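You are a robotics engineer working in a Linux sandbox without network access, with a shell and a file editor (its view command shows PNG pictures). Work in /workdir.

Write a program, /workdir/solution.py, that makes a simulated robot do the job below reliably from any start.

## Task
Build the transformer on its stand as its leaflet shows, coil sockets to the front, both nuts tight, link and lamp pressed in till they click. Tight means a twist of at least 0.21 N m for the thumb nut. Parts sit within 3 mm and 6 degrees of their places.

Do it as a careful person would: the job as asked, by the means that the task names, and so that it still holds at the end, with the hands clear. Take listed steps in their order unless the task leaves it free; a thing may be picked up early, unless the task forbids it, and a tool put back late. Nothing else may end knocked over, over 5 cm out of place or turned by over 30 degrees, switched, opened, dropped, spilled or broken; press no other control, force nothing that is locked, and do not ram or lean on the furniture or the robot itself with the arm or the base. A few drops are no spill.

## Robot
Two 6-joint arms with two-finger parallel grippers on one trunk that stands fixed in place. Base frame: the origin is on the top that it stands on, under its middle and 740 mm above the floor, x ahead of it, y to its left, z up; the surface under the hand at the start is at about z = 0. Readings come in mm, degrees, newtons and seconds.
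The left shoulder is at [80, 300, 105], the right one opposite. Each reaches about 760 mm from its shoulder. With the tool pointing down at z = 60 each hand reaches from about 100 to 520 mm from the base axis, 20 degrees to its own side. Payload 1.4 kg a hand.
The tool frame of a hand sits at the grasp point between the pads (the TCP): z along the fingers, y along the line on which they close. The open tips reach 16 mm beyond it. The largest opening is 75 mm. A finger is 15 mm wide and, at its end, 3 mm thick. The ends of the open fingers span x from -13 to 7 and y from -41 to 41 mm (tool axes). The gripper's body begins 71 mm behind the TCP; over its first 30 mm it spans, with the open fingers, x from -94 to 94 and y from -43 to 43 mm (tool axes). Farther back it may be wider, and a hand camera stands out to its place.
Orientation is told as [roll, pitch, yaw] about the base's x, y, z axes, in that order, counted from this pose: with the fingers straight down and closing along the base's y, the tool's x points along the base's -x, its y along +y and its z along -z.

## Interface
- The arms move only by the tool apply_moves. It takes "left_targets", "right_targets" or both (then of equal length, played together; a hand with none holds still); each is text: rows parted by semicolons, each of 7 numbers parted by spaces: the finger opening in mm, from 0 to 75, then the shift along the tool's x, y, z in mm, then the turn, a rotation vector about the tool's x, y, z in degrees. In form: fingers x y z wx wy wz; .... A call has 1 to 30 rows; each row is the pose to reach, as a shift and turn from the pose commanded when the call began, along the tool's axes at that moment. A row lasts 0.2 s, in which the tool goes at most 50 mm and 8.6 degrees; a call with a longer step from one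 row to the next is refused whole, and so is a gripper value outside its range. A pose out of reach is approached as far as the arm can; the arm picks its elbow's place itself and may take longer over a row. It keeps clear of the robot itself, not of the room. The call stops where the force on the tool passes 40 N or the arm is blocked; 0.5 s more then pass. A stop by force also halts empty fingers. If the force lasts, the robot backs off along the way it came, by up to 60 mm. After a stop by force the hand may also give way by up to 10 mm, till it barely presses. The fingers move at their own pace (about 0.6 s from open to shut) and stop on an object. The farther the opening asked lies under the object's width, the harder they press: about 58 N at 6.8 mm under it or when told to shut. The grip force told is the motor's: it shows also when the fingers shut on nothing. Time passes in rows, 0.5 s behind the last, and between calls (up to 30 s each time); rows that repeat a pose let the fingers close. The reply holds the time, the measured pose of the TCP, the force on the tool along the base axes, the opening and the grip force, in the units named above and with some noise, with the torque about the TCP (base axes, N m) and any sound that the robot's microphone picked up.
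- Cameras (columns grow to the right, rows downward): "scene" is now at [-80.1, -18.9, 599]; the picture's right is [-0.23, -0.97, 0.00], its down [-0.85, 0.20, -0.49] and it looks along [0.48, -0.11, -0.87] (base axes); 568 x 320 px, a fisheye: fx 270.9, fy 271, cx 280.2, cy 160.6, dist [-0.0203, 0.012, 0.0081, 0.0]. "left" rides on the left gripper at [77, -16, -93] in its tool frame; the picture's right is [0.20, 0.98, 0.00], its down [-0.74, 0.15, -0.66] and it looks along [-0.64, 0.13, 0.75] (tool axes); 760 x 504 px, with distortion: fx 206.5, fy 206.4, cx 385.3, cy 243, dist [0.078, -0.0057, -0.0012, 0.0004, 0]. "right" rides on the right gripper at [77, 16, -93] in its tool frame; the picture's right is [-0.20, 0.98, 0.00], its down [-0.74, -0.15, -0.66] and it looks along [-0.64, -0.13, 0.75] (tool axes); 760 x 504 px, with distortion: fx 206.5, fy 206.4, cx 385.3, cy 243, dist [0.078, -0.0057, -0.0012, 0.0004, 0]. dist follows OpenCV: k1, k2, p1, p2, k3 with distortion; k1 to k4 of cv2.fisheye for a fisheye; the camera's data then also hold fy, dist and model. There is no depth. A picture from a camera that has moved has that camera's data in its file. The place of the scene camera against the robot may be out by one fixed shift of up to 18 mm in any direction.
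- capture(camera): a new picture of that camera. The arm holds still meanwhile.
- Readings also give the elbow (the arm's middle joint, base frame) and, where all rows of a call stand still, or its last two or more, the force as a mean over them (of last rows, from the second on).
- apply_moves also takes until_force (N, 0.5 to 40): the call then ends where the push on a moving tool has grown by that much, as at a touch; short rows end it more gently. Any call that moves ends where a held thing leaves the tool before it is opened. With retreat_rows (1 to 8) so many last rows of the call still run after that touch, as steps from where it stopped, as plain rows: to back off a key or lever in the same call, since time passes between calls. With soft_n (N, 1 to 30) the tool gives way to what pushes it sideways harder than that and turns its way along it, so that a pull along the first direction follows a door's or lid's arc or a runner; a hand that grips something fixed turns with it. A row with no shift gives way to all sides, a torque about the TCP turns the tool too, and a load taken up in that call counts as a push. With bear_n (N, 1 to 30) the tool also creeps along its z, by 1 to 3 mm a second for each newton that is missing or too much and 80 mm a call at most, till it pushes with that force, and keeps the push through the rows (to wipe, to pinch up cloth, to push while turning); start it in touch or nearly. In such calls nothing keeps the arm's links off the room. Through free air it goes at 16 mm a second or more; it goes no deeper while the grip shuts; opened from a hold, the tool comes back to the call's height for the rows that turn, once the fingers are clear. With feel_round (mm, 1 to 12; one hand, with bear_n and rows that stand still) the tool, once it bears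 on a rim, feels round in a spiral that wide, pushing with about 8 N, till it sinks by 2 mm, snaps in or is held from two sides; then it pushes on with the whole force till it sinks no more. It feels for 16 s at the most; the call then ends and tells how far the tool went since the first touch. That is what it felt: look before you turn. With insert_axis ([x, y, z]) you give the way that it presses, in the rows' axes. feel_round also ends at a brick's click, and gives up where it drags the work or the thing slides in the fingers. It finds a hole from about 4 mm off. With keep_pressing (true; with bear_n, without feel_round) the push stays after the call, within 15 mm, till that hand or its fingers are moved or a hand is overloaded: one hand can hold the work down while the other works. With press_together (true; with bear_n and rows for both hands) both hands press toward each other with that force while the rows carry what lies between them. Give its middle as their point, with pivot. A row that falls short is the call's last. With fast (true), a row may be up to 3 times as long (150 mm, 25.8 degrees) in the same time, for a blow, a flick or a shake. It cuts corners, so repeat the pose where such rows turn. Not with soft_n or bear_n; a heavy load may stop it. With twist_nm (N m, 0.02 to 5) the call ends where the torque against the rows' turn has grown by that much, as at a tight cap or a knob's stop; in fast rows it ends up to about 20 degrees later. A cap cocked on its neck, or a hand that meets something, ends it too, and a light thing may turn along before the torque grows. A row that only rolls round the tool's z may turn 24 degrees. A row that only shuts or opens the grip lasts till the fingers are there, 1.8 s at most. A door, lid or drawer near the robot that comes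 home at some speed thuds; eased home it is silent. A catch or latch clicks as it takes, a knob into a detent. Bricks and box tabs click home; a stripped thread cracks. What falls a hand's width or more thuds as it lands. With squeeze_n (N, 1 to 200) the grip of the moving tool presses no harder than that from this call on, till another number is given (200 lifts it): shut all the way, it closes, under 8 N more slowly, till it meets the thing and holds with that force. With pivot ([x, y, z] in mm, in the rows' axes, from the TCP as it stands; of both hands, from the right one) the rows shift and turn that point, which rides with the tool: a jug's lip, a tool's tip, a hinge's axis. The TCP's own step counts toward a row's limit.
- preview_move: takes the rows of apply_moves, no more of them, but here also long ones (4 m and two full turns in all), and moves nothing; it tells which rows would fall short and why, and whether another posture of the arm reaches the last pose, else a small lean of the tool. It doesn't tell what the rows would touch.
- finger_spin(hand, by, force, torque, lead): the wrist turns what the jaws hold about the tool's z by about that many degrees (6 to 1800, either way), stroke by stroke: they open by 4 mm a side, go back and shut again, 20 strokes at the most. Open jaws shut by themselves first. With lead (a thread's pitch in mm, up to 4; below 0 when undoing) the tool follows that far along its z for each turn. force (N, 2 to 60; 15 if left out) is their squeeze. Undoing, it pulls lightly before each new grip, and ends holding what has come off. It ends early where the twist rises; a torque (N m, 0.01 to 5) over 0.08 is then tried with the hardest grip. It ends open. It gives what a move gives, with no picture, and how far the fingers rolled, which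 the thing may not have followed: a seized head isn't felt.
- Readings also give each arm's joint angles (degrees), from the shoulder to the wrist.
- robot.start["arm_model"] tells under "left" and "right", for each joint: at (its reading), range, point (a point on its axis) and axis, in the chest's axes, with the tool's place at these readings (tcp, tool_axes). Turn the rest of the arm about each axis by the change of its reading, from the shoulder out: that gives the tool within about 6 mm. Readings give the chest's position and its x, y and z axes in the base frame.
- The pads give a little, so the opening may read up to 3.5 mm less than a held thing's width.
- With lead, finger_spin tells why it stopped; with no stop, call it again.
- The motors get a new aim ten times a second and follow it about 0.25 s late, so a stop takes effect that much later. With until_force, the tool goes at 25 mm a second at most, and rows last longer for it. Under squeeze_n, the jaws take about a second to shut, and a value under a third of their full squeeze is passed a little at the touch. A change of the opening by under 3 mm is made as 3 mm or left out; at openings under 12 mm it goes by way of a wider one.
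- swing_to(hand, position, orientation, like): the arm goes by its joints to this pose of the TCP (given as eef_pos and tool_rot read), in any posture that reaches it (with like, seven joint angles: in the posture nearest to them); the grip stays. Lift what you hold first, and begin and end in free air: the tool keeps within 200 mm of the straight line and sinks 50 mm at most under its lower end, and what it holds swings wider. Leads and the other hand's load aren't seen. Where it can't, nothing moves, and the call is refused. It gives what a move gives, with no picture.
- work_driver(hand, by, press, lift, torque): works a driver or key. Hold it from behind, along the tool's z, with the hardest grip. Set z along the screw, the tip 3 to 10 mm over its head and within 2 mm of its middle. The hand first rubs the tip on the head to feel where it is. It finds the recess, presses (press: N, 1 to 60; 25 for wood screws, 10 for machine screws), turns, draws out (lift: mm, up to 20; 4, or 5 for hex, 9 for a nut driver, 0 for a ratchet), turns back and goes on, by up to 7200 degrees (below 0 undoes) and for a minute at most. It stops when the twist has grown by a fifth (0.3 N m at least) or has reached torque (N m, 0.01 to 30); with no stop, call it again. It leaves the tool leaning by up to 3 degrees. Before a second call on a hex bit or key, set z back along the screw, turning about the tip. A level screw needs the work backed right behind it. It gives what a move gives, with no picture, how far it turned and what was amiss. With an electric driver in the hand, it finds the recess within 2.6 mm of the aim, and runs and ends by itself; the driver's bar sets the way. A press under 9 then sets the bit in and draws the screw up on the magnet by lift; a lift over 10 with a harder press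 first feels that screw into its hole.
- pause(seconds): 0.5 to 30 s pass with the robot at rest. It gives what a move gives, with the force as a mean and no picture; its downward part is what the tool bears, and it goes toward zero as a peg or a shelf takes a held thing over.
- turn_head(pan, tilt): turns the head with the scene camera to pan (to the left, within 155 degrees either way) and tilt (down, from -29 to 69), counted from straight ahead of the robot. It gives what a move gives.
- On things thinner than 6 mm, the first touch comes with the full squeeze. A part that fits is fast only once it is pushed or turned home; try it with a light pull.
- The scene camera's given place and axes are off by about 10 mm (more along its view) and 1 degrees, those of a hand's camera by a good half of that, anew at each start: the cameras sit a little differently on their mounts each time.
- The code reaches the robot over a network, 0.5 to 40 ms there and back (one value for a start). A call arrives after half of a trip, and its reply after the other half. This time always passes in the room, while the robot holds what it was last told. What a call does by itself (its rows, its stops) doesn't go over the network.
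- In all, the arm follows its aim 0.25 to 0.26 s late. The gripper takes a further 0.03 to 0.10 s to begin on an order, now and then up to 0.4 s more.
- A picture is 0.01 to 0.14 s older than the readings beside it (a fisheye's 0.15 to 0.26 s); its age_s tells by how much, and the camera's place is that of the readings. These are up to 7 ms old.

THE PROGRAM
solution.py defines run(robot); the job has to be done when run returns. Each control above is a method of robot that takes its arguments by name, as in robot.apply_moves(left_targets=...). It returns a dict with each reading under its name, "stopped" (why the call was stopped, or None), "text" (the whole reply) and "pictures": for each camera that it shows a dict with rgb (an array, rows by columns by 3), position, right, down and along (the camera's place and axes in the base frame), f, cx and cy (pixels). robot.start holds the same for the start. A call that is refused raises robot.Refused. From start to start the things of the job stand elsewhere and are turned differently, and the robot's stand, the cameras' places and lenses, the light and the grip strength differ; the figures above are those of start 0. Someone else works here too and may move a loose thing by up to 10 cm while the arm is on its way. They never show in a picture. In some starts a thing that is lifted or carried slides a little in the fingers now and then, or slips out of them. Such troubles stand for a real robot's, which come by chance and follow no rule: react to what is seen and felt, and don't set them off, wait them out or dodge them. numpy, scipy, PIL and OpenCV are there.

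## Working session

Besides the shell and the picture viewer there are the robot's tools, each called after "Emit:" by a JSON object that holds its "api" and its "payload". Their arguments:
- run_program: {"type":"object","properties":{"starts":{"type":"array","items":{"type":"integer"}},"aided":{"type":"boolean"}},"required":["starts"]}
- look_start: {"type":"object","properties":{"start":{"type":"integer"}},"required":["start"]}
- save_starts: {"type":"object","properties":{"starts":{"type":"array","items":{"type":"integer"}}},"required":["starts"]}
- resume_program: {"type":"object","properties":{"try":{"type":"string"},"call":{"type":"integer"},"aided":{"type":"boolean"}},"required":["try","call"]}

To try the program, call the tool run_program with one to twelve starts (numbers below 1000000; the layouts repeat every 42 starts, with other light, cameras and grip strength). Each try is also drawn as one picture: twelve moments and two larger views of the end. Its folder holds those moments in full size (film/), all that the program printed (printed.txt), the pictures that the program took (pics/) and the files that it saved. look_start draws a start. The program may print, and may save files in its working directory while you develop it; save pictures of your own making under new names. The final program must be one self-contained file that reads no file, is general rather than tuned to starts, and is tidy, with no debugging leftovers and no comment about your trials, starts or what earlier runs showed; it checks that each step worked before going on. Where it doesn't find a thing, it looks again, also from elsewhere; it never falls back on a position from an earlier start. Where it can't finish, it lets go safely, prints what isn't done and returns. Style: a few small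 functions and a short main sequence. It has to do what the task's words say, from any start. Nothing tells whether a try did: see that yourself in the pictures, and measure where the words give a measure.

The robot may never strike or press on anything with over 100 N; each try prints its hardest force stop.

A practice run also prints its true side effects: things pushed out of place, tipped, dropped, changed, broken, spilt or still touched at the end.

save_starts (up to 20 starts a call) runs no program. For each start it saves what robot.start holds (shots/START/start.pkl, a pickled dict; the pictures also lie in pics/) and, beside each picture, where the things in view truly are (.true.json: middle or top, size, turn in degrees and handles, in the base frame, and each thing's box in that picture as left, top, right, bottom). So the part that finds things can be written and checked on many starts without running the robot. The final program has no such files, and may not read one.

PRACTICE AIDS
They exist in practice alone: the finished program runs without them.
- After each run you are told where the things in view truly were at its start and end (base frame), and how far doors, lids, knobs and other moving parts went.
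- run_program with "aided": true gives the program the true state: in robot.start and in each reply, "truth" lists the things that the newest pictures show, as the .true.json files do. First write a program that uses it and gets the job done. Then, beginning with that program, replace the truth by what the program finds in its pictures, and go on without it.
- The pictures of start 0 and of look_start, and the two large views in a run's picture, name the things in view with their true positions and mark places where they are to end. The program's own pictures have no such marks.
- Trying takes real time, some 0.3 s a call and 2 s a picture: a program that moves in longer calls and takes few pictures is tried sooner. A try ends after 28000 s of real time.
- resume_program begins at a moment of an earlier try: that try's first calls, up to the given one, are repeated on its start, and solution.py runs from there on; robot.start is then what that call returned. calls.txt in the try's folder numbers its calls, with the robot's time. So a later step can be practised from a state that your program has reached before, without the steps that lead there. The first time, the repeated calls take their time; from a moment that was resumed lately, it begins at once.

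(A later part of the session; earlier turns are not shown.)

Emit:
{"api": "run_program", "payload": {"starts": [74,76,78,79,80,81,83,72,52,53,62,46], "aided": true}}

```text
start 74: the program ran to its end; ended at 1406 s after 854 calls; force stops 0; side effects: none; picture: runs/031_start74/film.png
truly, at the start (base frame, mm): iron core middle [411.0, 144.0, 35.0], turned 47.0 degrees; red coil middle [216.0, -198.0, 23.0], turned 77.0 degrees; blue coil middle [187.0, 41.0, 23.0], turned -73.0 degrees; iron yoke middle [474.0, -317.0, 10.0], turned 116.0 degrees; clamp bar middle [493.0, 36.0, 6.0], turned -91.0 degrees; thumb nut middle [326.0, 180.0, 8.0], turned 81.0 degrees; thumb nut middle [302.0, -209.0, 8.0], turned -52.0 degrees; yellow bridging link middle [380.0, -224.0, 24.0], turned -90.0 degrees; white lamp block middle [463.0, -209.0, 8.0], turned -59.0 degrees; small beech holder middle [380.0, -255.0, 10.0], turned -90.0 degrees; green patch lead middle [368.0, 267.0, 3.0]; red patch lead middle [368.0, 345.0, 3.0]; green banana plug middle [261.0, 287.0, 6.0], turned -90.0 degrees; red banana plug middle [261.0, 325.0, 6.0], turned -90.0 degrees; green banana plug middle [261.0, 247.0, 6.0], turned -90.0 degrees; red banana plug middle [261.0, 365.0, 6.0], turned -90.0 degrees
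truly, at the end (base frame, mm): iron core middle [335.0, -70.0, 51.0], turned 90.0 degrees; red coil middle [325.0, -35.0, 59.0], turned -91.0 degrees; blue coil middle [324.0, -105.0, 59.0], turned -91.0 degrees; iron yoke middle [335.0, -71.0, 96.0], turned -90.0 degrees; clamp bar middle [335.0, -71.0, 112.0], turned -91.0 degrees; thumb nut middle [335.0, 6.0, 125.0], turned 19.0 degrees; thumb nut middle [335.0, -146.0, 125.0], turned -51.0 degrees; yellow bridging link middle [300.0, -34.0, 63.0], turned -90.0 degrees; white lamp block middle [299.0, -105.0, 70.0], turned 90.0 degrees; three keycap middle [234.0, -494.0, 7.0], turned -67.0 degrees; equals keycap middle [288.0, -496.0, 7.0], turned -62.0 degrees; minus keycap middle [288.0, -438.0, 7.0], turned -70.0 degrees; six keycap middle [338.0, -496.0, 7.0], turned -94.0 degrees; kit calculator case middle [340.0, -630.0, 18.0], turned -90.0 degrees; seven keycap middle [337.0, -438.0, 7.0], turned -69.0 degrees; red banana plug middle [261.0, 365.0, 6.0], turned -90.0 degrees
holder 0.26x3
The transformer is built.
core[-0.1 0.1 -0.1] red[0.2 1.1 0.4] blue[-0.  0.1 0.3] yoke[-0.8 -0.8 0. ] clamp[-0.4 0.5 -0. ] left[ 0.1 0.6 -0.1] right[0.2 0.5 0.2] link[-4.  0.9 -0.7] lamp[ 3.6 -0.4 -2.4] [0, 0, 0, 0, 0, 0, 0, 0, 0] 102/0.27 90/0.15 6/0.48 132/0.48 6/0.71 4/0.55
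cpu 220 rss 492

start 76: the program ran to its end; ended at 1229 s after 779 calls; force stops 0; side effects: none; picture: runs/031_start76/film.png
truly, at the start (base frame, mm): iron core middle [420.0, 162.0, 35.0], turned 53.0 degrees; red coil middle [298.0, -226.0, 23.0], turned -49.0 degrees; blue coil middle [184.0, -12.0, 23.0], turned -63.0 degrees; iron yoke middle [462.0, -283.0, 10.0], turned -59.0 degrees; clamp bar middle [486.0, -62.0, 6.0], turned -91.0 degrees; thumb nut middle [406.0, 79.0, 8.0], turned 87.0 degrees; thumb nut middle [283.0, -318.0, 8.0], turned -108.0 degrees; yellow bridging link middle [381.0, -240.0, 24.0], turned -86.0 degrees; white lamp block middle [177.0, -111.0, 8.0], turned 60.0 degrees; small beech holder middle [383.0, -271.0, 10.0], turned -86.0 degrees; green patch lead middle [368.0, 267.0, 3.0]; red patch lead middle [368.0, 345.0, 3.0]; green banana plug middle [261.0, 287.0, 6.0], turned -90.0 degrees; red banana plug middle [261.0, 325.0, 6.0], turned -90.0 degrees; green banana plug middle [261.0, 247.0, 6.0], turned -90.0 degrees; red banana plug middle [261.0, 365.0, 6.0], turned -90.0 degrees
truly, at the end (base frame, mm): iron core middle [335.0, -70.0, 51.0], turned 90.0 degrees; red coil middle [325.0, -35.0, 59.0], turned -90.0 degrees; blue coil middle [325.0, -105.0, 59.0], turned -90.0 degrees; iron yoke middle [335.0, -70.0, 96.0], turned 90.0 degrees; clamp bar middle [335.0, -70.0, 112.0], turned -90.0 degrees; thumb nut middle [335.0, 6.0, 125.0], turned 43.0 degrees; thumb nut middle [335.0, -146.0, 125.0], turned -58.0 degrees; yellow bridging link middle [300.0, -35.0, 63.0], turned -90.0 degrees; white lamp block middle [300.0, -106.0, 70.0], turned 90.0 degrees; three keycap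 middle [234.0, -494.0, 7.0], turned -67.0 degrees; five keycap middle [235.0, -441.0, 7.0], turned -114.0 degrees; equals keycap middle [288.0, -496.0, 7.0], turned -62.0 degrees; minus keycap middle [288.0, -438.0, 7.0], turned -70.0 degrees; six keycap middle [338.0, -496.0, 7.0], turned -94.0 degrees; seven keycap middle [337.0, -438.0, 7.0], turned -69.0 degrees; kit calculator case middle [340.0, -630.0, 18.0], turned -90.0 degrees

The transformer is built.
core[ 0.3 -0.4 -0.2] red[0.2 0.7 0.1] blue[ 0.4 -0.2 0.6] yoke[ 0.1 -0. -0. ] clamp[-0.4 -0.1 0.3] left[-0.2 0.6 0. ] right[-0.1 0.1 0. ] link[-3.2 0.4 -1.4] lamp[ 2.9 -0.9 -2.5] [0, 0, 0, 0, 0, 0, 0, 0, 0] 168/0.18 114/0.18 4/0.54 32/0.48 6/0.7 6/0.47
cpu 175 rss 399

start 78: the program ran to its end; ended at 1162 s after 762 calls; force stops 0; side effects: none; picture: runs/031_start78/film.png
truly, at the start (base frame, mm): iron core middle [414.0, -4.0, 35.0], turned -175.0 degrees; red coil middle [187.0, -333.0, 23.0], turned -77.0 degrees; blue coil middle [257.0, -53.0, 23.0], turned 84.0 degrees; iron yoke middle [474.0, -418.0, 10.0], turned -140.0 degrees; clamp bar middle [473.0, -188.0, 6.0], turned -100.0 degrees; thumb nut middle [357.0, -123.0, 8.0], turned 96.0 degrees; thumb nut middle [279.0, -455.0, 8.0], turned 153.0 degrees; yellow bridging link middle [348.0, -440.0, 24.0], turned -77.0 degrees; white lamp block middle [95.0, -445.0, 8.0], turned -151.0 degrees; five keycap middle [235.0, -641.0, 7.0], turned -114.0 degrees; three keycap middle [234.0, -694.0, 7.0], turned -67.0 degrees; minus keycap middle [288.0, -638.0, 7.0], turned -70.0 degrees; equals keycap middle [288.0, -696.0, 7.0], turned -62.0 degrees; seven keycap middle [337.0, -638.0, 7.0], turned -69.0 degrees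; red patch lead middle [368.0, 145.0, 3.0]; six keycap middle [338.0, -696.0, 7.0], turned -94.0 degrees
truly, at the end (base frame, mm): iron core middle [335.0, -270.0, 51.0], turned 90.0 degrees; red coil middle [325.0, -235.0, 59.0], turned -90.0 degrees; blue coil middle [325.0, -305.0, 59.0], turned -90.0 degrees; iron yoke middle [337.0, -270.0, 96.0], turned -90.0 degrees; clamp bar middle [336.0, -270.0, 112.0], turned -90.0 degrees; thumb nut middle [335.0, -346.0, 125.0], turned 35.0 degrees; thumb nut middle [335.0, -194.0, 125.0], turned 129.0 degrees; yellow bridging link middle [300.0, -235.0, 63.0], turned -90.0 degrees; white lamp block middle [300.0, -306.0, 70.0], turned 90.0 degrees; five keycap middle [235.0, -641.0, 7.0], turned -114.0 degrees; minus keycap middle [288.0, -638.0, 7.0], turned -70.0 degrees; three keycap middle [234.0, -694.0, 7.0], turned -67.0 degrees; small beech holder middle [355.0, -470.0, 10.0], turned -77.0 degrees; seven keycap middle [337.0, -638.0, 7.0], turned -69.0 degrees; equals keycap middle [288.0, -696.0, 7.0], turned -62.0 degrees; six keycap middle [338.0, -696.0, 7.0], turned -94.0 degrees

Mishap: the right arm's move is out of reach.
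Mishap: the lamp does not click.
The transformer is built.
core[ 0.3 -0.5 -0.1] red[0.6 0.3 0.1] blue[ 0.5 -0.2 0. ] yoke[ 1.7 -0.2 -0.1] clamp[ 0.8 -0. -0.3] left[-0.1 -0.2 0.1] right[-0.2 0. -0. ] link[-3.7 0.9 -0.8] lamp[ 0.6 -1.1 -2.4] lamp[-0.3 -1.6 -0. ] [0, 0, 0, 0, 0, 0, 0, 0, 0] 48/0.14 72/0.13 4/0.46 60/0.49 4/0.58 6/0.47
cpu 149 rss 424

start 79: the program ran to its end; ended at 1222 s after 726 calls; force stops 0; side effects: none; picture: runs/031_start79/film.png
truly, at the start (base frame, mm): iron core middle [223.0, 170.0, 35.0], turned -14.0 degrees; red coil middle [193.0, -224.0, 23.0], turned -87.0 degrees; blue coil middle [231.0, 55.0, 23.0], turned -65.0 degrees; iron yoke middle [164.0, -86.0, 10.0], turned 17.0 degrees; clamp bar middle [469.0, -44.0, 6.0], turned -92.0 degrees; thumb nut middle [335.0, 163.0, 8.0], turned -120.0 degrees; thumb nut middle [278.0, -307.0, 8.0], turned 117.0 degrees; yellow bridging link middle [365.0, -228.0, 24.0], turned -100.0 degrees; white lamp block middle [447.0, -296.0, 8.0], turned -38.0 degrees; green patch lead middle [368.0, 267.0, 3.0]; small beech holder middle [359.0, -258.0, 10.0], turned -100.0 degrees; red patch lead middle [368.0, 345.0, 3.0]; green banana plug middle [261.0, 287.0, 6.0], turned -90.0 degrees; red banana plug middle [261.0, 325.0, 6.0], turned -90.0 degrees; green banana plug middle [261.0, 247.0, 6.0], turned -90.0 degrees; red banana plug middle [261.0, 365.0, 6.0], turned -90.0 degrees
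truly, at the end (base frame, mm): iron core middle [335.0, -70.0, 51.0], turned -90.0 degrees; red coil middle [324.0, -35.0, 59.0], turned -90.0 degrees; blue coil middle [325.0, -105.0, 59.0], turned -90.0 degrees; iron yoke middle [335.0, -71.0, 96.0], turned 90.0 degrees; clamp bar middle [335.0, -70.0, 112.0], turned -90.0 degrees; thumb nut middle [335.0, -146.0, 125.0], turned 176.0 degrees; thumb nut middle [335.0, 6.0, 125.0], turned -177.0 degrees; yellow bridging link middle [300.0, -35.0, 63.0], turned -89.0 degrees; white lamp block middle [300.0, -105.0, 70.0], turned 91.0 degrees; three keycap middle [234.0, -494.0, 7.0], turned -67.0 degrees; five keycap middle [235.0, -441.0, 7.0], turned -114.0 degrees; equals keycap middle [288.0, -496.0, 7.0], turned -62.0 degrees; minus keycap middle [288.0, -438.0, 7.0], turned -70.0 degrees; six keycap middle [338.0, -496.0, 7.0], turned -94.0 degrees; seven keycap middle [337.0, -438.0, 7.0], turned -69.0 degrees; kit calculator case middle [340.0, -630.0, 18.0], turned -90.0 degrees
clamp 0.37x4
The transformer is built.
core[ 0.  0.4 -0.1] red[0.2 0.4 0.1] blue[ 0.1 -0.5 0.1] yoke[ 0.1 -1. -0. ] clamp[-0.1 0.1 0.5] left[ 0.1 -0. -0.1] right[-0. -0.2 0.2] link[-4.  0.8 -1.2] lamp[-0.5 -0.3 -2.5] [0, 0, 0, 0, 0, 0, 0, 0, 0] 72/0.13 84/0.15 6/0.45 58/0.46 4/0.55 8/0.47
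cpu 190 rss 399

start 80: the program ran to its end; ended at 1424 s after 906 calls; force stops 0; side effects: none; picture: runs/031_start80/film.png
truly, at the start (base frame, mm): iron core middle [431.0, 143.0, 35.0], turned -59.0 degrees; red coil middle [300.0, -213.0, 23.0], turned -82.0 degrees; blue coil middle [247.0, 115.0, 23.0], turned -62.0 degrees; iron yoke middle [433.0, -352.0, 10.0], turned 11.0 degrees; clamp bar middle [456.0, -23.0, 6.0], turned -73.0 degrees; thumb nut middle [343.0, 123.0, 8.0], turned 128.0 degrees; thumb nut middle [215.0, -219.0, 8.0], turned 117.0 degrees; yellow bridging link middle [430.0, -206.0, 24.0], turned -88.0 degrees; white lamp block middle [119.0, -44.0, 8.0], turned -168.0 degrees; green patch lead middle [368.0, 267.0, 3.0]; red patch lead middle [368.0, 345.0, 3.0]; small beech holder middle [431.0, -237.0, 10.0], turned -88.0 degrees; green banana plug middle [261.0, 287.0, 6.0], turned -90.0 degrees; red banana plug middle [261.0, 325.0, 6.0], turned -90.0 degrees; green banana plug middle [261.0, 247.0, 6.0], turned -90.0 degrees; red banana plug middle [261.0, 365.0, 6.0], turned -90.0 degrees
truly, at the end (base frame, mm): iron core middle [335.0, -70.0, 51.0], turned -90.0 degrees; red coil middle [324.0, -35.0, 59.0], turned -90.0 degrees; blue coil middle [324.0, -105.0, 59.0], turned -90.0 degrees; iron yoke middle [336.0, -70.0, 96.0], turned 90.0 degrees; clamp bar middle [335.0, -69.0, 112.0], turned -90.0 degrees; thumb nut middle [335.0, 6.0, 125.0], turned 38.0 degrees; thumb nut middle [335.0, -146.0, 125.0], turned 146.0 degrees; yellow bridging link middle [300.0, -35.0, 63.0], turned -89.0 degrees; white lamp block middle [300.0, -106.0, 70.0], turned 90.0 degrees; three keycap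 middle [234.0, -494.0, 7.0], turned -67.0 degrees; five keycap middle [235.0, -441.0, 7.0], turned -114.0 degrees; equals keycap middle [288.0, -496.0, 7.0], turned -62.0 degrees; minus keycap middle [288.0, -438.0, 7.0], turned -70.0 degrees; six keycap middle [338.0, -496.0, 7.0], turned -94.0 degrees; red banana plug middle [261.0, 365.0, 6.0], turned -90.0 degrees; seven keycap middle [337.0, -438.0, 7.0], turned -69.0 degrees

Mishap: the left nut is not where it was.
Mishap: the left nut is not where it was.
The transformer is built.
core[ 0.2 0.5 -0.1] red[ 0.1 -0.1 0.2] blue[ 0.5 -0.3 0.1] yoke[ 1.  0.4 -0. ] clamp[-0.1 0.4 0.1] left[0.3 0.2 0. ] right[ 0.1 -0.  0.2] link[-3.9 0.5 -0.7] lamp[-1.  0.2 -0.2] [1, 2, 0, 0, 0, 0, 0, 0, 0] 96/0.17 102/0.14 6/0.45 110/0.46 6/0.48 6/0.49
cpu 195 rss 397

start 81: the program ran to its end; ended at 1510 s after 862 calls; force stops 0; side effects: none; picture: runs/031_start81/film.png
truly, at the start (base frame, mm): iron core middle [440.0, 197.0, 35.0], turned 88.0 degrees; red coil middle [179.0, -210.0, 23.0], turned -106.0 degrees; blue coil middle [174.0, 38.0, 23.0], turned 118.0 degrees; iron yoke middle [463.0, -288.0, 10.0], turned -83.0 degrees; clamp bar middle [466.0, 43.0, 6.0], turned -97.0 degrees; thumb nut middle [379.0, 95.0, 8.0], turned 58.0 degrees; thumb nut middle [259.0, -234.0, 8.0], turned -175.0 degrees; yellow bridging link middle [364.0, -253.0, 24.0], turned -94.0 degrees; white lamp block middle [212.0, -128.0, 8.0], turned -30.0 degrees; small beech holder middle [362.0, -284.0, 10.0], turned -94.0 degrees; green patch lead middle [368.0, 267.0, 3.0]; red patch lead middle [368.0, 345.0, 3.0]; green banana plug middle [261.0, 287.0, 6.0], turned -90.0 degrees; red banana plug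 middle [261.0, 325.0, 6.0], turned -90.0 degrees; green banana plug middle [261.0, 247.0, 6.0], turned -90.0 degrees; zero keycap middle [391.0, -441.0, 7.0], turned -120.0 degrees
truly, at the end (base frame, mm): iron core middle [335.0, -70.0, 51.0], turned 90.0 degrees; red coil middle [324.0, -35.0, 59.0], turned -90.0 degrees; blue coil middle [324.0, -105.0, 59.0], turned -90.0 degrees; iron yoke middle [336.0, -70.0, 96.0], turned 90.0 degrees; clamp bar middle [335.0, -69.0, 112.0], turned -90.0 degrees; thumb nut middle [335.0, -146.0, 125.0], turned 41.0 degrees; thumb nut middle [335.0, 6.0, 125.0], turned 132.0 degrees; yellow bridging link middle [299.0, -34.0, 63.0], turned -89.0 degrees; white lamp block middle [299.0, -105.0, 70.0], turned 89.0 degrees; three keycap middle [234.0, -494.0, 7.0], turned -67.0 degrees; five keycap middle [235.0, -441.0, 7.0], turned -114.0 degrees; equals keycap middle [288.0, -496.0, 7.0], turned -62.0 degrees; minus keycap middle [288.0, -438.0, 7.0], turned -70.0 degrees; six keycap middle [338.0, -496.0, 7.0], turned -94.0 degrees; red banana plug middle [261.0, 365.0, 6.0], turned -90.0 degrees; kit calculator case middle [340.0, -630.0, 18.0], turned -90.0 degrees

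Mishap: the left arm's move is out of reach.
Mishap: the left arm's move is out of reach.
Mishap: the lamp is not seen to sit in its place.
The transformer is built.
core[-0.3 0.6 -0.2] red[-0.  0.5 0.1] blue[-0.3 0.1 0.1] yoke[ 0.8 -0.5 0.2] clamp[-0.5 0.1 0.1] left[-0.1 -0.4 -0.2] right[-0.3 -0.2 0.1] link[-2.6 1.2 -0.6] lamp[ 2.1 -0.8 -0.1] [0, 0, 0, 0, 0, 0, 0, 0, 0] 72/0.15 96/0.13 6/0.48 52/0.55 6/0.55 8/0.5
cpu 249 rss 445

start 83: the program ran to its end; ended at 1483 s after 905 calls; force stops 0; side effects: none; picture: runs/031_start83/film.png
truly, at the start (base frame, mm): iron core middle [290.0, 192.0, 35.0], turned 24.0 degrees; red coil middle [211.0, -195.0, 23.0], turned -90.0 degrees; blue coil middle [266.0, 110.0, 23.0], turned -82.0 degrees; iron yoke middle [497.0, -313.0, 10.0], turned -27.0 degrees; clamp bar middle [454.0, -20.0, 6.0], turned -80.0 degrees; thumb nut middle [360.0, 112.0, 8.0], turned 91.0 degrees; thumb nut middle [319.0, -322.0, 8.0], turned 98.0 degrees; yellow bridging link middle [314.0, -241.0, 6.0], turned 169.0 degrees; white lamp block middle [228.0, -97.0, 8.0], turned -24.0 degrees; green patch lead middle [368.0, 267.0, 3.0]; small beech holder middle [380.0, -255.0, 10.0], turned -90.0 degrees; red patch lead middle [368.0, 345.0, 3.0]; green banana plug middle [261.0, 287.0, 6.0], turned -90.0 degrees; red banana plug middle [261.0, 325.0, 6.0], turned -90.0 degrees; green banana plug middle [261.0, 247.0, 6.0], turned -90.0 degrees; red banana plug middle [261.0, 365.0, 6.0], turned -90.0 degrees
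truly, at the end (base frame, mm): iron core middle [335.0, -70.0, 51.0], turned 90.0 degrees; red coil middle [325.0, -35.0, 59.0], turned -91.0 degrees; blue coil middle [324.0, -105.0, 59.0], turned -90.0 degrees; iron yoke middle [336.0, -70.0, 96.0], turned 90.0 degrees; clamp bar middle [336.0, -69.0, 112.0], turned -90.0 degrees; thumb nut middle [335.0, 6.0, 125.0], turned 65.0 degrees; thumb nut middle [335.0, -146.0, 125.0], turned 39.0 degrees; yellow bridging link middle [300.0, -34.0, 63.0], turned 90.0 degrees; white lamp block middle [299.0, -105.0, 70.0], turned 90.0 degrees; three keycap middle [234.0, -494.0, 7.0], turned -67.0 degrees; five keycap middle [235.0, -441.0, 7.0], turned -114.0 degrees; equals keycap middle [288.0, -496.0, 7.0], turned -62.0 degrees; minus keycap middle [288.0, -438.0, 7.0], turned -70.0 degrees; six keycap middle [338.0, -496.0, 7.0], turned -94.0 degrees; seven keycap middle [337.0, -438.0, 7.0], turned -69.0 degrees; kit calculator case middle [340.0, -630.0, 18.0], turned -90.0 degrees
holder 0.73x1 BAD, core 0.3x7 BAD, red 0.67x1 BAD, blue 0.68x1 BAD, yoke 0.55x1 BAD, clamp 0.64x1 BAD, left 0.66x1 BAD, right 0.69x1 BAD, link 0.59x1 BAD, lamp 0.45x1 BAD
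Mishap: the lamp is not seen to sit in its place.
The transformer is built.
core[ 0.1 0.1 -0.2] red[-0.3 -0.5 0.2] blue[ 0.1 -0.9 0.7] yoke[ 0.9 -0.5 0. ] clamp[0.7 0.3 0.6] left[-0.1 -0.  0.2] right[-0.1 -0.4 -0.2] link[ 0.6 0.2 -1. ] lamp[-1.1 1.6 -0.2] [0, 0, 0, 1, 0, 0, 0, 0, 0] 102/0.16 108/0.13 6/0.47 112/0.5 6/0.62 4/0.51
cpu 269 rss 406

start 72: the program ran to its end; ended at 1384 s after 861 calls; force stops 0; side effects: none; picture: runs/031_start72/film.png
truly, at the start (base frame, mm): iron core middle [481.0, 179.0, 35.0], turned 99.0 degrees; red coil middle [197.0, -268.0, 23.0], turned -51.0 degrees; blue coil middle [172.0, -59.0, 23.0], turned -100.0 degrees; iron yoke middle [473.0, -341.0, 10.0], turned -70.0 degrees; clamp bar middle [483.0, -123.0, 6.0], turned 73.0 degrees; thumb nut middle [411.0, 56.0, 8.0], turned -11.0 degrees; thumb nut middle [252.0, -347.0, 8.0], turned 107.0 degrees; yellow bridging link middle [361.0, -286.0, 24.0], turned -84.0 degrees; white lamp block middle [153.0, -142.0, 8.0], turned -48.0 degrees; red patch lead middle [368.0, 295.0, 3.0]; small beech holder middle [365.0, -317.0, 10.0], turned -84.0 degrees; green patch lead middle [368.0, 217.0, 3.0]; red banana plug middle [261.0, 315.0, 6.0], turned -90.0 degrees; red banana plug middle [261.0, 275.0, 6.0], turned -90.0 degrees; green banana plug middle [261.0, 237.0, 6.0], turned -90.0 degrees; green banana plug middle [261.0, 197.0, 6.0], turned -90.0 degrees
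truly, at the end (base frame, mm): iron core middle [335.0, -120.0, 51.0], turned 90.0 degrees; red coil middle [324.0, -85.0, 59.0], turned -90.0 degrees; blue coil middle [324.0, -155.0, 59.0], turned -90.0 degrees; iron yoke middle [337.0, -121.0, 96.0], turned 90.0 degrees; clamp bar middle [336.0, -119.0, 112.0], turned 90.0 degrees; thumb nut middle [335.0, -44.0, 125.0], turned 0.0 degrees; thumb nut middle [335.0, -196.0, 125.0], turned 137.0 degrees; yellow bridging link middle [300.0, -85.0, 63.0], turned -89.0 degrees; white lamp block middle [300.0, -156.0, 70.0], turned 89.0 degrees; three keycap middle [234.0, -544.0, 7.0], turned -67.0 degrees; five keycap middle [235.0, -491.0, 7.0], turned -114.0 degrees; equals keycap middle [288.0, -546.0, 7.0], turned -62.0 degrees; minus keycap middle [288.0, -488.0, 7.0], turned -70.0 degrees; six keycap middle [338.0, -546.0, 7.0], turned -94.0 degrees; seven keycap middle [337.0, -488.0, 7.0], turned -69.0 degrees; kit calculator case middle [340.0, -680.0, 18.0], turned -90.0 degrees

Mishap: the right arm was stopped: stopped in row 6 (right hand): the held thing left the tool; the commanded pose is now the measured one.
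Mishap: the right arm's move is out of reach.
The transformer is built.
core[-0.1 0.2 -0.2] red[-0.2 0.5 0.1] blue[ 0.4 -0.5 0.3] yoke[ 1. -0.5 0.3] clamp[0.3 1. 0.1] left[-0.2 0.5 -0.2] right[-0.1 0.5 0.1] link[-3.1 0.4 -0.9] lamp[-1.3 0.7 -1.8] [2, 0, 0, 0, 0, 0, 0, 0, 0] 84/0.18 60/0.13 6/0.52 72/0.54 6/0.55 12/0.45 4/0.52 6/0.52
cpu 212 rss 447

start 52: the program ran to its end; ended at 1121 s after 763 calls; force stops 0; side effects: none; picture: runs/031_start52/film.png
truly, at the start (base frame, mm): iron core middle [390.0, -20.0, 35.0], turned 153.0 degrees; red coil middle [294.0, -424.0, 23.0], turned -83.0 degrees; blue coil middle [136.0, -166.0, 23.0], turned -3.0 degrees; iron yoke middle [151.0, -456.0, 10.0], turned 152.0 degrees; clamp bar middle [467.0, -411.0, 6.0], turned 68.0 degrees; thumb nut middle [418.0, -104.0, 8.0], turned -159.0 degrees; thumb nut middle [290.0, -506.0, 8.0], turned 121.0 degrees; yellow bridging link middle [380.0, -425.0, 24.0], turned -97.0 degrees; white lamp block middle [341.0, -106.0, 8.0], turned 56.0 degrees; five keycap middle [235.0, -641.0, 7.0], turned -114.0 degrees; three keycap middle [234.0, -694.0, 7.0], turned -67.0 degrees; minus keycap middle [288.0, -638.0, 7.0], turned -70.0 degrees; equals keycap middle [288.0, -696.0, 7.0], turned -62.0 degrees; seven keycap middle [337.0, -638.0, 7.0], turned -69.0 degrees; red patch lead middle [368.0, 145.0, 3.0]; six keycap middle [338.0, -696.0, 7.0], turned -94.0 degrees
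truly, at the end (base frame, mm): iron core middle [335.0, -270.0, 51.0], turned 91.0 degrees; red coil middle [324.0, -235.0, 59.0], turned -89.0 degrees; blue coil middle [326.0, -305.0, 59.0], turned -89.0 degrees; iron yoke middle [335.0, -270.0, 96.0], turned 90.0 degrees; clamp bar middle [336.0, -270.0, 112.0], turned 90.0 degrees; thumb nut middle [335.0, -194.0, 125.0], turned -165.0 degrees; thumb nut middle [335.0, -346.0, 125.0], turned 79.0 degrees; yellow bridging link middle [300.0, -235.0, 63.0], turned -89.0 degrees; white lamp block middle [301.0, -306.0, 72.0], turned 90.0 degrees; small beech holder middle [376.0, -456.0, 10.0], turned -97.0 degrees; green banana plug middle [261.0, 47.0, 6.0], turned -90.0 degrees; minus keycap middle [288.0, -638.0, 7.0], turned -70.0 degrees; red banana plug middle [261.0, 165.0, 6.0], turned -90.0 degrees; green banana plug middle [261.0, 87.0, 6.0], turned -90.0 degrees; seven keycap middle [337.0, -638.0, 7.0], turned -69.0 degrees

Mishap: the right arm's move is out of reach.
Mishap: the right arm's move is out of reach.
Mishap: the right arm's move is out of reach.
Mishap: the right arm's move is out of reach.
Mishap: the right arm's move is out of reach.
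Mishap: the right arm's move is out of reach.
Giving up: the right arm's move is out of reach. Not done: lamp.
Mishap: the right arm's move is out of reach.
Mishap: the right arm's move is out of reach.
Mishap: the right arm's move is out of reach.
core[ 0.6 -0.3 -0.5] red[-0.4 0.4 0.5] blue[0.4 0.1 0. ] yoke[-0.1 -0.1 0.4] clamp[ 0.3 -0.3 -0.1] left[ 0. -0. -0.2] right[ 0.1 0.3 -0.1] link[-2.  0.4 -1.1] lamp[-0.5 -0.8 -2. ] [0, 0, 0, 0, 0, 0, 0, 0, 0] 156/0.14 90/0.15 8/0.56 56/0.48 6/0.61 8/0.45
cpu 146 rss 515

start 53: the program ran to its end; ended at 393 s after 198 calls; force stops 0; side effects: none; picture: runs/031_start53/film.png
truly, at the start (base frame, mm): iron core middle [350.0, 127.0, 35.0], turned 65.0 degrees; red coil middle [165.0, -262.0, 23.0], turned -44.0 degrees; blue coil middle [140.0, 5.0, 23.0], turned -102.0 degrees; iron yoke middle [412.0, -294.0, 10.0], turned -136.0 degrees; clamp bar middle [63.0, -110.0, 6.0], turned -12.0 degrees; thumb nut middle [430.0, -83.0, 8.0], turned -17.0 degrees; thumb nut middle [220.0, -346.0, 8.0], turned 10.0 degrees; yellow bridging link middle [308.0, -302.0, 24.0], turned -85.0 degrees; white lamp block middle [371.0, -9.0, 8.0], turned -166.0 degrees; red patch lead middle [318.0, 295.0, 3.0]; small beech holder middle [311.0, -333.0, 10.0], turned -85.0 degrees; green patch lead middle [318.0, 217.0, 3.0]; red banana plug middle [211.0, 315.0, 6.0], turned -90.0 degrees; red banana plug middle [211.0, 275.0, 6.0], turned -90.0 degrees; green banana plug middle [211.0, 237.0, 6.0], turned -90.0 degrees; zero keycap middle [341.0, -491.0, 7.0], turned -120.0 degrees
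truly, at the end (base frame, mm): iron core middle [285.0, -120.0, 51.0], turned 90.0 degrees; red coil middle [274.0, -85.0, 59.0], turned -91.0 degrees; blue coil middle [274.0, -156.0, 59.0], turned -89.0 degrees; iron yoke middle [472.0, -317.0, 10.0], turned -96.0 degrees; clamp bar middle [63.0, -110.0, 6.0], turned -12.0 degrees; thumb nut middle [430.0, -83.0, 8.0], turned -17.0 degrees; thumb nut middle [220.0, -346.0, 8.0], turned 10.0 degrees; yellow bridging link middle [308.0, -302.0, 24.0], turned -85.0 degrees; white lamp block middle [371.0, -9.0, 8.0], turned -166.0 degrees; three keycap middle [184.0, -544.0, 7.0], turned -67.0 degrees; five keycap middle [185.0, -491.0, 7.0], turned -114.0 degrees; equals keycap middle [238.0, -546.0, 7.0], turned -62.0 degrees; minus keycap middle [238.0, -488.0, 7.0], turned -70.0 degrees; six keycap middle [288.0, -546.0, 7.0], turned -94.0 degrees; seven keycap middle [287.0, -488.0, 7.0], turned -69.0 degrees; two keycap middle [340.0, -547.0, 7.0], turned -66.0 degrees

Mishap: the right arm was stopped: stopped in row 6 (right hand): the held thing left the tool; the commanded pose is now the measured one.
Mishap: the right arm was stopped: stopped in row 3 (right hand): the held thing left the tool; the commanded pose is now the measured one.
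Mishap: the right arm was stopped: stopped in row 5 (right hand): the held thing left the tool; the commanded pose is now the measured one.
Mishap: no grip on the yoke is within reach.
Mishap: no grip on the yoke is within reach.
Mishap: no grip on the yoke is within reach.
Giving up: no grip on the yoke is within reach. Not done: yoke, clamp bar, left nut, right nut, link, lamp, tightening.
core[ 0.2 -0.5 -0.2] red[-0.1 1.  0.1] blue[-0.2 -0.6 0.5] [0, 0, 0]
cpu 144 rss 444

start 62: the program ran to its end; ended at 1551 s after 952 calls; force stops 0; side effects: none; picture: runs/031_start62/film.png
truly, at the start (base frame, mm): iron core middle [392.0, 171.0, 35.0], turned -86.0 degrees; red coil middle [202.0, -190.0, 23.0], turned -70.0 degrees; blue coil middle [303.0, 140.0, 23.0], turned -117.0 degrees; iron yoke middle [189.0, -94.0, 10.0], turned -100.0 degrees; clamp bar middle [461.0, 23.0, 6.0], turned -103.0 degrees; thumb nut middle [286.0, 69.0, 8.0], turned 95.0 degrees; thumb nut middle [126.0, -203.0, 8.0], turned 98.0 degrees; yellow bridging link middle [314.0, -250.0, 6.0], turned -157.0 degrees; white lamp block middle [389.0, -365.0, 8.0], turned 165.0 degrees; green patch lead middle [368.0, 267.0, 3.0]; small beech holder middle [380.0, -255.0, 10.0], turned -90.0 degrees; red patch lead middle [368.0, 345.0, 3.0]; green banana plug middle [261.0, 287.0, 6.0], turned -90.0 degrees; red banana plug middle [261.0, 325.0, 6.0], turned -90.0 degrees; green banana plug middle [261.0, 247.0, 6.0], turned -90.0 degrees; red banana plug middle [261.0, 365.0, 6.0], turned -90.0 degrees
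truly, at the end (base frame, mm): iron core middle [335.0, -70.0, 51.0], turned -90.0 degrees; red coil middle [324.0, -35.0, 59.0], turned -90.0 degrees; blue coil middle [324.0, -105.0, 59.0], turned -90.0 degrees; iron yoke middle [336.0, -70.0, 96.0], turned -90.0 degrees; clamp bar middle [335.0, -71.0, 112.0], turned -90.0 degrees; thumb nut middle [335.0, 6.0, 125.0], turned 103.0 degrees; thumb nut middle [335.0, -146.0, 125.0], turned -48.0 degrees; yellow bridging link middle [299.0, -35.0, 63.0], turned 91.0 degrees; white lamp block middle [299.0, -105.0, 70.0], turned 90.0 degrees; three keycap middle [234.0, -494.0, 7.0], turned -67.0 degrees; five keycap middle [235.0, -441.0, 7.0], turned -114.0 degrees; equals keycap middle [288.0, -496.0, 7.0], turned -62.0 degrees; minus keycap middle [288.0, -438.0, 7.0], turned -70.0 degrees; six keycap middle [338.0, -496.0, 7.0], turned -94.0 degrees; kit calculator case middle [340.0, -630.0, 18.0], turned -90.0 degrees; seven keycap middle [337.0, -438.0, 7.0], turned -69.0 degrees
yoke 0.41x1 BAD, right 0.25x3
Mishap: the clamp bar is not to be seen in the fingers.
Mishap: the clamp bar is not where it was.
The transformer is built.
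core[-0.1 0.5 -0.2] red[0.4 0.3 0.1] blue[-0.2 -0.2 0.3] yoke[ 0.6 -0.4 0. ] clamp[-0.1 -0.1 -0. ] left[0. 0.3 0.2] right[0.4 0.3 0.2] link[-0.3 0.7 -1.5] lamp[ 2.5 -1.2 -2.3] [0, 0, 0, 0, 0, 0, 0, 0, 0] 156/0.15 102/0.19 6/0.45 42/0.46 6/0.49 8/0.5
cpu 247 rss 450

start 46: the program ran to its end; ended at 1390 s after 814 calls; force stops 0; side effects: none; picture: runs/031_start46/film.png
truly, at the start (base frame, mm): iron core middle [453.0, 78.0, 35.0], turned -42.0 degrees; red coil middle [248.0, -181.0, 23.0], turned 59.0 degrees; blue coil middle [149.0, 40.0, 23.0], turned -91.0 degrees; iron yoke middle [138.0, -171.0, 10.0], turned -76.0 degrees; clamp bar middle [471.0, -73.0, 6.0], turned -89.0 degrees; thumb nut middle [296.0, 129.0, 8.0], turned 90.0 degrees; thumb nut middle [289.0, -317.0, 8.0], turned 21.0 degrees; yellow bridging link middle [410.0, -218.0, 24.0], turned -88.0 degrees; white lamp block middle [411.0, -324.0, 8.0], turned -88.0 degrees; green patch lead middle [368.0, 267.0, 3.0]; red patch lead middle [368.0, 345.0, 3.0]; small beech holder middle [411.0, -249.0, 10.0], turned -88.0 degrees; green banana plug middle [261.0, 287.0, 6.0], turned -90.0 degrees; red banana plug middle [261.0, 325.0, 6.0], turned -90.0 degrees; green banana plug middle [261.0, 247.0, 6.0], turned -90.0 degrees; red banana plug middle [261.0, 365.0, 6.0], turned -90.0 degrees
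truly, at the end (base frame, mm): iron core middle [335.0, -70.0, 51.0], turned -90.0 degrees; red coil middle [324.0, -35.0, 59.0], turned -90.0 degrees; blue coil middle [325.0, -105.0, 59.0], turned -90.0 degrees; iron yoke middle [336.0, -70.0, 96.0], turned -90.0 degrees; clamp bar middle [335.0, -70.0, 112.0], turned -90.0 degrees; thumb nut middle [335.0, 6.0, 125.0], turned 21.0 degrees; thumb nut middle [335.0, -146.0, 125.0], turned 63.0 degrees; yellow bridging link middle [300.0, -35.0, 63.0], turned -89.0 degrees; white lamp block middle [300.0, -105.0, 70.0], turned 91.0 degrees; three keycap middle [234.0, -494.0, 7.0], turned -67.0 degrees; five keycap middle [235.0, -441.0, 7.0], turned -114.0 degrees; equals keycap middle [288.0, -496.0, 7.0], turned -62.0 degrees; minus keycap middle [288.0, -438.0, 7.0], turned -70.0 degrees; red banana plug middle [261.0, 365.0, 6.0], turned -90.0 degrees; six keycap middle [338.0, -496.0, 7.0], turned -94.0 degrees; kit calculator case middle [340.0, -630.0, 18.0], turned -90.0 degrees

Mishap: the red coil is not where it was.
Mishap: the lamp is not seen to sit in its place.
The transformer is built.
core[ 0.3 0.2 -0.1] red[-0.8 1.  0.3] blue[0.2 0.1 0.3] yoke[ 0.5 -0.4 0.1] clamp[-0.4 -0.5 0.4] left[ 0.  0.7 -0.1] right[-0.1 -0.1 0.1] link[-2.2 1. -1.1] lamp[-1.9 -3. -0.5] [0, 0, 0, 0, 0, 0, 0, 0, 0] 78/0.14 96/0.17 6/0.54 48/0.5 4/0.5 4/0.45
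cpu 239 rss 500
```

```bash
cd /workdir; sed -n '/pressing lamp/,$p' runs/031_start52/notes.txt | cut -c1-330 | head -60; echo; sed -n '/ck blue/,$p' runs/031_start53/notes.txt | cut -c1-200 | grep -v "^settle"
```

```text
pressing lamp 66.3682057420288 right -30.0 42.5
said ["right hand out of reach, approached as far as the arm can: row 7 (row 7: the arm can't take that pose from this posture; short by 21.0 mm and 5.0 degrees)"]
mishap the right arm's move is out of reach 
ck mishap747 747
pressing lamp 66.3682057420288 right -30.0 42.5
said ['right hand out of reach, approached as far as the arm can: row 13 (row 13: joint 4 at its end (1 is at the shoulder); short by 6.0 mm and 2.0 degrees)']
mishap the right arm's move is out of reach 
ck mishap749 749
pressing lamp 66.3682057420288 right -30.0 42.5
said ['right hand out of reach, approached as far as the arm can: row 1 (row 1: joint 4 at its end (1 is at the shoulder); short by 3.0 mm and 1.0 degrees)']
mishap the right arm's move is out of reach 
ck mishap751 751
pressing lamp 66.3682057420288 right -30.0 42.5
said ['right hand out of reach, approached as far as the arm can: row 1 (row 1: joint 4 at its end (1 is at the shoulder); short by 3.0 mm and 1.0 degrees)']
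mishap the right arm's move is out of reach 
ck mishap753 753
pressing lamp 66.3682057420288 right -30.0 42.5
said ['right hand out of reach, approached as far as the arm can: row 1 (row 1: joint 4 at its end (1 is at the shoulder); short by 4.0 mm and 2.0 degrees)']
mishap the right arm's move is out of reach 
ck mishap755 755
pressing lamp 66.3682057420288 right -30.0 42.5
said ['right hand out of reach, approached as far as the arm can: row 1 (row 1: joint 4 at its end (1 is at the shoulder); short by 4.0 mm and 2.0 degrees)']
mishap the right arm's move is out of reach 
ck mishap757 757
said ['right hand out of reach, approached as far as the arm can: row 2 (row 2: joint 4 at its end (1 is at the shoulder); short by 11.0 mm and 5.0 degrees)']
mishap the right arm's move is out of reach 
ck mishap759 759
said ['right hand out of reach, approached as far as the arm can: row 1 (row 1: joint 4 at its end (1 is at the shoulder); short by 3.0 mm and 1.0 degrees)']
mishap the right arm's move is out of reach 
ck mishap761 761
said ['right hand out of reach, approached as far as the arm can: row 1 (row 1: joint 4 at its end (1 is at the shoulder); short by 5.0 mm and 2.0 degrees)']
mishap the right arm's move is out of reach 
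ck mishap763 763

track blue coil 0.67 189 0.91 [-0.32  0.31  0.36  0.14  0.02  0.11]
look 28 right 0.60 273 fix [-0.03 -0.23  0.11]
track blue coil 0.65 188 0.92 [-0.21 -0.2   0.15  0.02 -0.01  0.01]
width 47.8
grip 0.64 [ 0.44  0.01 -0.29  0.03 -1.05  0.26]
look 29 right 0.59 336 fix [-0.09 -0.4  -0.37]
suits 5.8560596576487205
grip 0.63 [ 0.13 -0.03 -0.05  0.03 -0.05  0.13]
look 30 right 0.65 303 fix [ 0.36  0.14 -0.08]
track core 0.65 33 0.81 [-0.04  0.    0.   -0.   -0.01  0.01]
miss [-0.93  0.17 10.41 -0.9   0.17 10.42]
grip 0.61 [ 0.07 -0.03 -0.1   0.03  0.04  0.04]
look 31 right 0.63 291 fix [ 0.28  0.2  -0.24]
track core 0.59 23 0.85 [-0.1   0.    0.   -0.   -0.06 -0.08]
miss [-0.32 -0.44 -0.51 -0.4  -0.44 -0.63]
lower 52.8 0 [-0.77  1.05 52.83]
lower 46.8 0 [-0.35 -0.5  47.93]
lower 41.4 0 [-0.16 -0.45 41.53]
lower 35.4 0 [ 0.28 -0.41 36.93]
lower 30.4 0 [-0.03 -0.47 31.63]
lower 25.1 0 [-0.08 -0.57 26.13]
lower 19.6 0 [ 0.58 -0.38 21.73]
lower 15.2 0 [-0.13 -0.82 16.33]
lower 9.8 0 [ 0.15 -0.54 12.43]
lower 5.9 0 [-0.29 -0.9   7.43]
lower 0.9 0 [ 0.2  -0.73  2.63]
lower -2.0 0 [-0.04 -0.81  0.73]
inserted blue coil 0
look 32 right 0.64 378 fix [ 0.11 -0.06 -0.21]
track blue coil 0.6 145 0.92 [-0.22 -0.58  0.51  0.27 -0.15  0.57]
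seated blue coil [-0.22 -0.58  0.51  0.27 -0.15  0.57]
ck blue 143
plan yoke 14.0 right 0 [-1.    0.   -0.    0.    0.38 -0.92 -0.   -4.02 19.7 ] 0.0 True
look 33 right 0.52 191 fix [0.09 0.16 0.08]
track yoke 0.8 106 0.89 [ 0.31  0.36 -0.13 -0.02 -0.15 -0.05]
look 34 right 0.53 148 fix [0.14 0.08 0.14]
track yoke 0.81 102 0.99 [-0.04  0.16 -0.05  0.01 -0.05 -0.02]
width 19.7
said ['stopped in row 6 (right hand): the held thing left the tool; the commanded pose is now the measured one']
mishap the right arm was stopped: stopped in row 6 (right hand): the held thing left the tool; the commanded pose is now the measured one 
ck mishap153 153
find yoke 0 None []
look 35 right 0.71 170 fix [ 0.03  0.21 -0.02]
find yoke 0.53 [ 397.93 -283.65   -0.17] []
plan yoke 22.0 right 0 [-1.    0.    0.    0.    0.13 -0.99 -0.   -1.37 20.41] 0.0 True
look 36 right 0.53 227 fix [ 0.16 -0.07  0.03]
track yoke 0.85 111 0.96 [ 0.09  0.2  -0.4  -0.17 -0.13  0.02]
look 37 right 0.51 183 fix [ 0.04 -0.15  0.04]
track yoke 0.89 119 0.99 [ 0.02 -0.01 -0.01 -0.07 -0.18  0.03]
width 19.7
grip 0.89 [-0.04 -0.01 -0.29  0.55  0.06  0.15]
look 38 right 0.54 233 fix [-0.08  0.27 -0.68]
suits 5.049844708134616
said ['stopped in row 3 (right hand): the held thing left the tool; the commanded pose is now the measured one']
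mishap the right arm was stopped: stopped in row 3 (right hand): the held thing left the tool; the commanded pose is now the measured one 
ck mishap169 169
find yoke 0 None []
look 39 right 0.73 113 fix [-0.19  0.08  0.07]
find yoke 0.7 [ 447.   -331.65   -0.09] []
plan yoke 33.0 right 0 [ -1.     0.     0.     0.     0.61  -0.79  -0.   -10.35  23.49] 0.0 True
look 40 right 0.62 492 fix [0.26 0.13 0.46]
track yoke 0.68 81 0.89 [ 0.45  0.57  0.03  0.03 -0.13 -0.11]
look 41 right 0.61 442 fix [0.31 0.15 0.49]
track yoke 0.72 76 0.8 [ 0.13  0.15 -0.02  0.05 -0.05 -0.02]
width 19.7
grip 0.78 [-0.62 -0.12 -0.69 -0.08  0.19 -0.18]
look 42 right 0.60 478 fix [ 0.83  0.03 -0.18]
suits 4.641992231720534
said ['stopped in row 5 (right hand): the held thing left the tool; the commanded pose is now the measured one']
mishap the right arm was stopped: stopped in row 5 (right hand): the held thing left the tool; the commanded pose is now the measured one 
ck mishap185 185
find yoke 0 None []
look 43 right 0.54 109 fix [-0.26  0.31  0.01]
find yoke 0.85 [ 459.27 -305.32   -0.02] []
plan yoke inf right 0 [-1.    0.    0.    0.    0.71 -0.71 -0.   -7.42 17.42] 0.0 True
mishap no grip on the yoke is within reach 
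ck mishap190 190
find yoke 0 None []
look 44 right 0.50 104 fix [0.12 0.08 0.15]
find yoke 0.78 [ 459.46 -305.3    -0.01] []
plan yoke inf right 0 [-1.    0.    0.    0.    0.71 -0.71 -0.   -7.42 17.42] 0.0 True
mishap no grip on the yoke is within reach 
ck mishap193 193
find yoke 0 None []
look 45 right 0.00 0 fix [0. 0. 0.]
find yoke 0.6 [ 459.04 -305.57   -0.07] []
plan yoke inf right 0 [-1.    0.    0.    0.    0.71 -0.71 -0.   -7.42 17.42] 0.0 True
mishap no grip on the yoke is within reach 
ck mishap196 196
```

```bash
cd /workdir && for s in 78 81 72; do echo == $s; grep -B7 -A6 "^mishap the .* out of reach" runs/031_start$s/notes.txt | cut -c1-330; done
```

```text
== 78
settle 1 [0.33 0.15 1.05]
settle 6 [-0.53  0.56 -0.7 ]
width 29.0
grip 0.62 [ 0.44  0.29  0.34 -0.35 -0.18  0.09]
look 68 right 0.50 499 fix [ 0.24  0.74 -0.24]
suits 15.039539327590823
said ["right hand out of reach, approached as far as the arm can: row 14 (row 14: the arm can't take that pose from this posture; short by 19.0 mm and 3.0 degrees)"]
mishap the right arm's move is out of reach 
ck mishap632 632
suits 15.039539327590823
grip 0.59 [-0.57  0.1  -0.86 -0.18  0.29  0.13]
look 69 right 0.60 694 fix [0.09 0.4  0.15]
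track red coil 0.58 109 0.73 [-0.13 -0.43 -0.01 -0.13 -0.04  0.33]
miss [-1.64  1.28  7.87 -1.53  1.28  7.88]
== 81
lower 6 0 [ 0.56 -0.12  7.45]
inserted left nut 0
look 62 right 0.50 264 fix [ 0.75  0.19 -0.86]
track left nut 0.77 52 0.97 [-0.11 -0.44 -0.2  -0.14  0.36 -0.04]
seated left nut [-0.11 -0.44 -0.2  -0.14  0.36 -0.04]
turning left nut 22.538724905174796 left [ 0.26  0.97  0.    0.25 -0.07 -0.97 -4.25  1.14 24.92]
said ["left hand out of reach, approached as far as the arm can: row 14 (row 14: the arm can't take that pose from this posture; short by 18.0 mm and 3.0 degrees)"]
mishap the left arm's move is out of reach 
ck mishap294 294
said ['left hand out of reach, approached as far as the arm can: row 4 (row 4: joint 4 at its end (1 is at the shoulder); short by 16.0 mm and 6.0 degrees)']
mishap the left arm's move is out of reach 
ck mishap296 296
look 63 left 0.59 705 fix [ 0.22 -0.26  0.89]
settle 0 [ 0.24 -1.34 -0.68]
settle 1 [-0.22 -0.36 -1.78]
look 64 left 0.56 698 fix [ 0.19  0.1  -0.21]
gap 0.83 7.99
== 72
settle 0 [-0.83  0.22 -0.19]
settle 0 [ 0.29 -0.01  0.64]
width 29.1
grip 0.53 [ 0.3  -0.21 -0.23  0.26  0.13 -0.04]
look 84 right 0.45 239 fix [ 0.23  0.62 -0.99]
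suits 43.04038248162277
said ["right hand out of reach, approached as far as the arm can: row 17 (row 17: the arm can't take that pose from this posture; short by 15.0 mm and 2.0 degrees)"]
mishap the right arm's move is out of reach 
ck mishap763 763
suits 43.04038248162277
grip 0.57 [ 0.22  0.09 -0.03 -0.11 -0.14  0.12]
look 85 right 0.52 570 fix [-0.1  -0.45 -0.46]
track red coil 0.62 106 0.71 [-0.18 -0.87  0.   -0.06 -0.02  0.49]
miss [-1.49  1.03  6.87 -1.39  1.03  6.87]
```

```bash
cd /workdir && export OMP_NUM_THREADS=1 OPENBLAS_NUM_THREADS=1; grep -n "def note" -A12 src/z_dev.py >/dev/null; for r in 031_start52:747 031_start78:632 031_start81:294 031_start72:763; do run=${r%:*}; n=${r#*:}; echo == $run; grep -n "" runs/$run/calls.txt | sed -n "$((n-2)),$((n+4))p" | cut -c1-260; done; ls runs/031_start52
```

```text
== 031_start52
745:745 1095.9 s apply_moves
746:746 1097.8 s apply_moves
747:747 1098.5 s swing_to
748:748 1102.9 s apply_moves
749:749 1103.6 s swing_to
750:750 1105.3 s apply_moves
751:751 1106.0 s swing_to
== 031_start78
630:630 986.4 s capture
631:631 991.3 s apply_moves
632:632 992.4 s swing_to
633:633 997.8 s apply_moves
634:634 997.8 s capture
635:635 999.3 s apply_moves
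636:636 999.3 s capture
== 031_start81
292:292 587.0 s apply_moves
293:293 590.9 s apply_moves
294:294 591.6 s swing_to
295:295 594.0 s apply_moves
296:296 594.7 s swing_to
297:297 600.5 s apply_moves
298:298 600.5 s capture
== 031_start72
761:761 1237.2 s capture
762:762 1244.1 s apply_moves
763:763 1244.9 s swing_to
764:764 1252.4 s apply_moves
765:765 1252.4 s capture
766:766 1254.0 s apply_moves
767:767 1254.0 s capture
calls.txt
ck_blue.pkl
ck_clamp.pkl
ck_core.pkl
ck_left.pkl
ck_link.pkl
ck_mishap747.pkl
ck_mishap749.pkl
ck_mishap751.pkl
ck_mishap753.pkl
ck_mishap755.pkl
ck_mishap757.pkl
ck_mishap759.pkl
ck_mishap761.pkl
ck_mishap763.pkl
ck_red.pkl
ck_right.pkl
ck_survey.pkl
ck_tight.pkl
ck_yoke.pkl
film
film.png
log.pkl
notes.txt
pics
printed.txt
prof
solution.py
```

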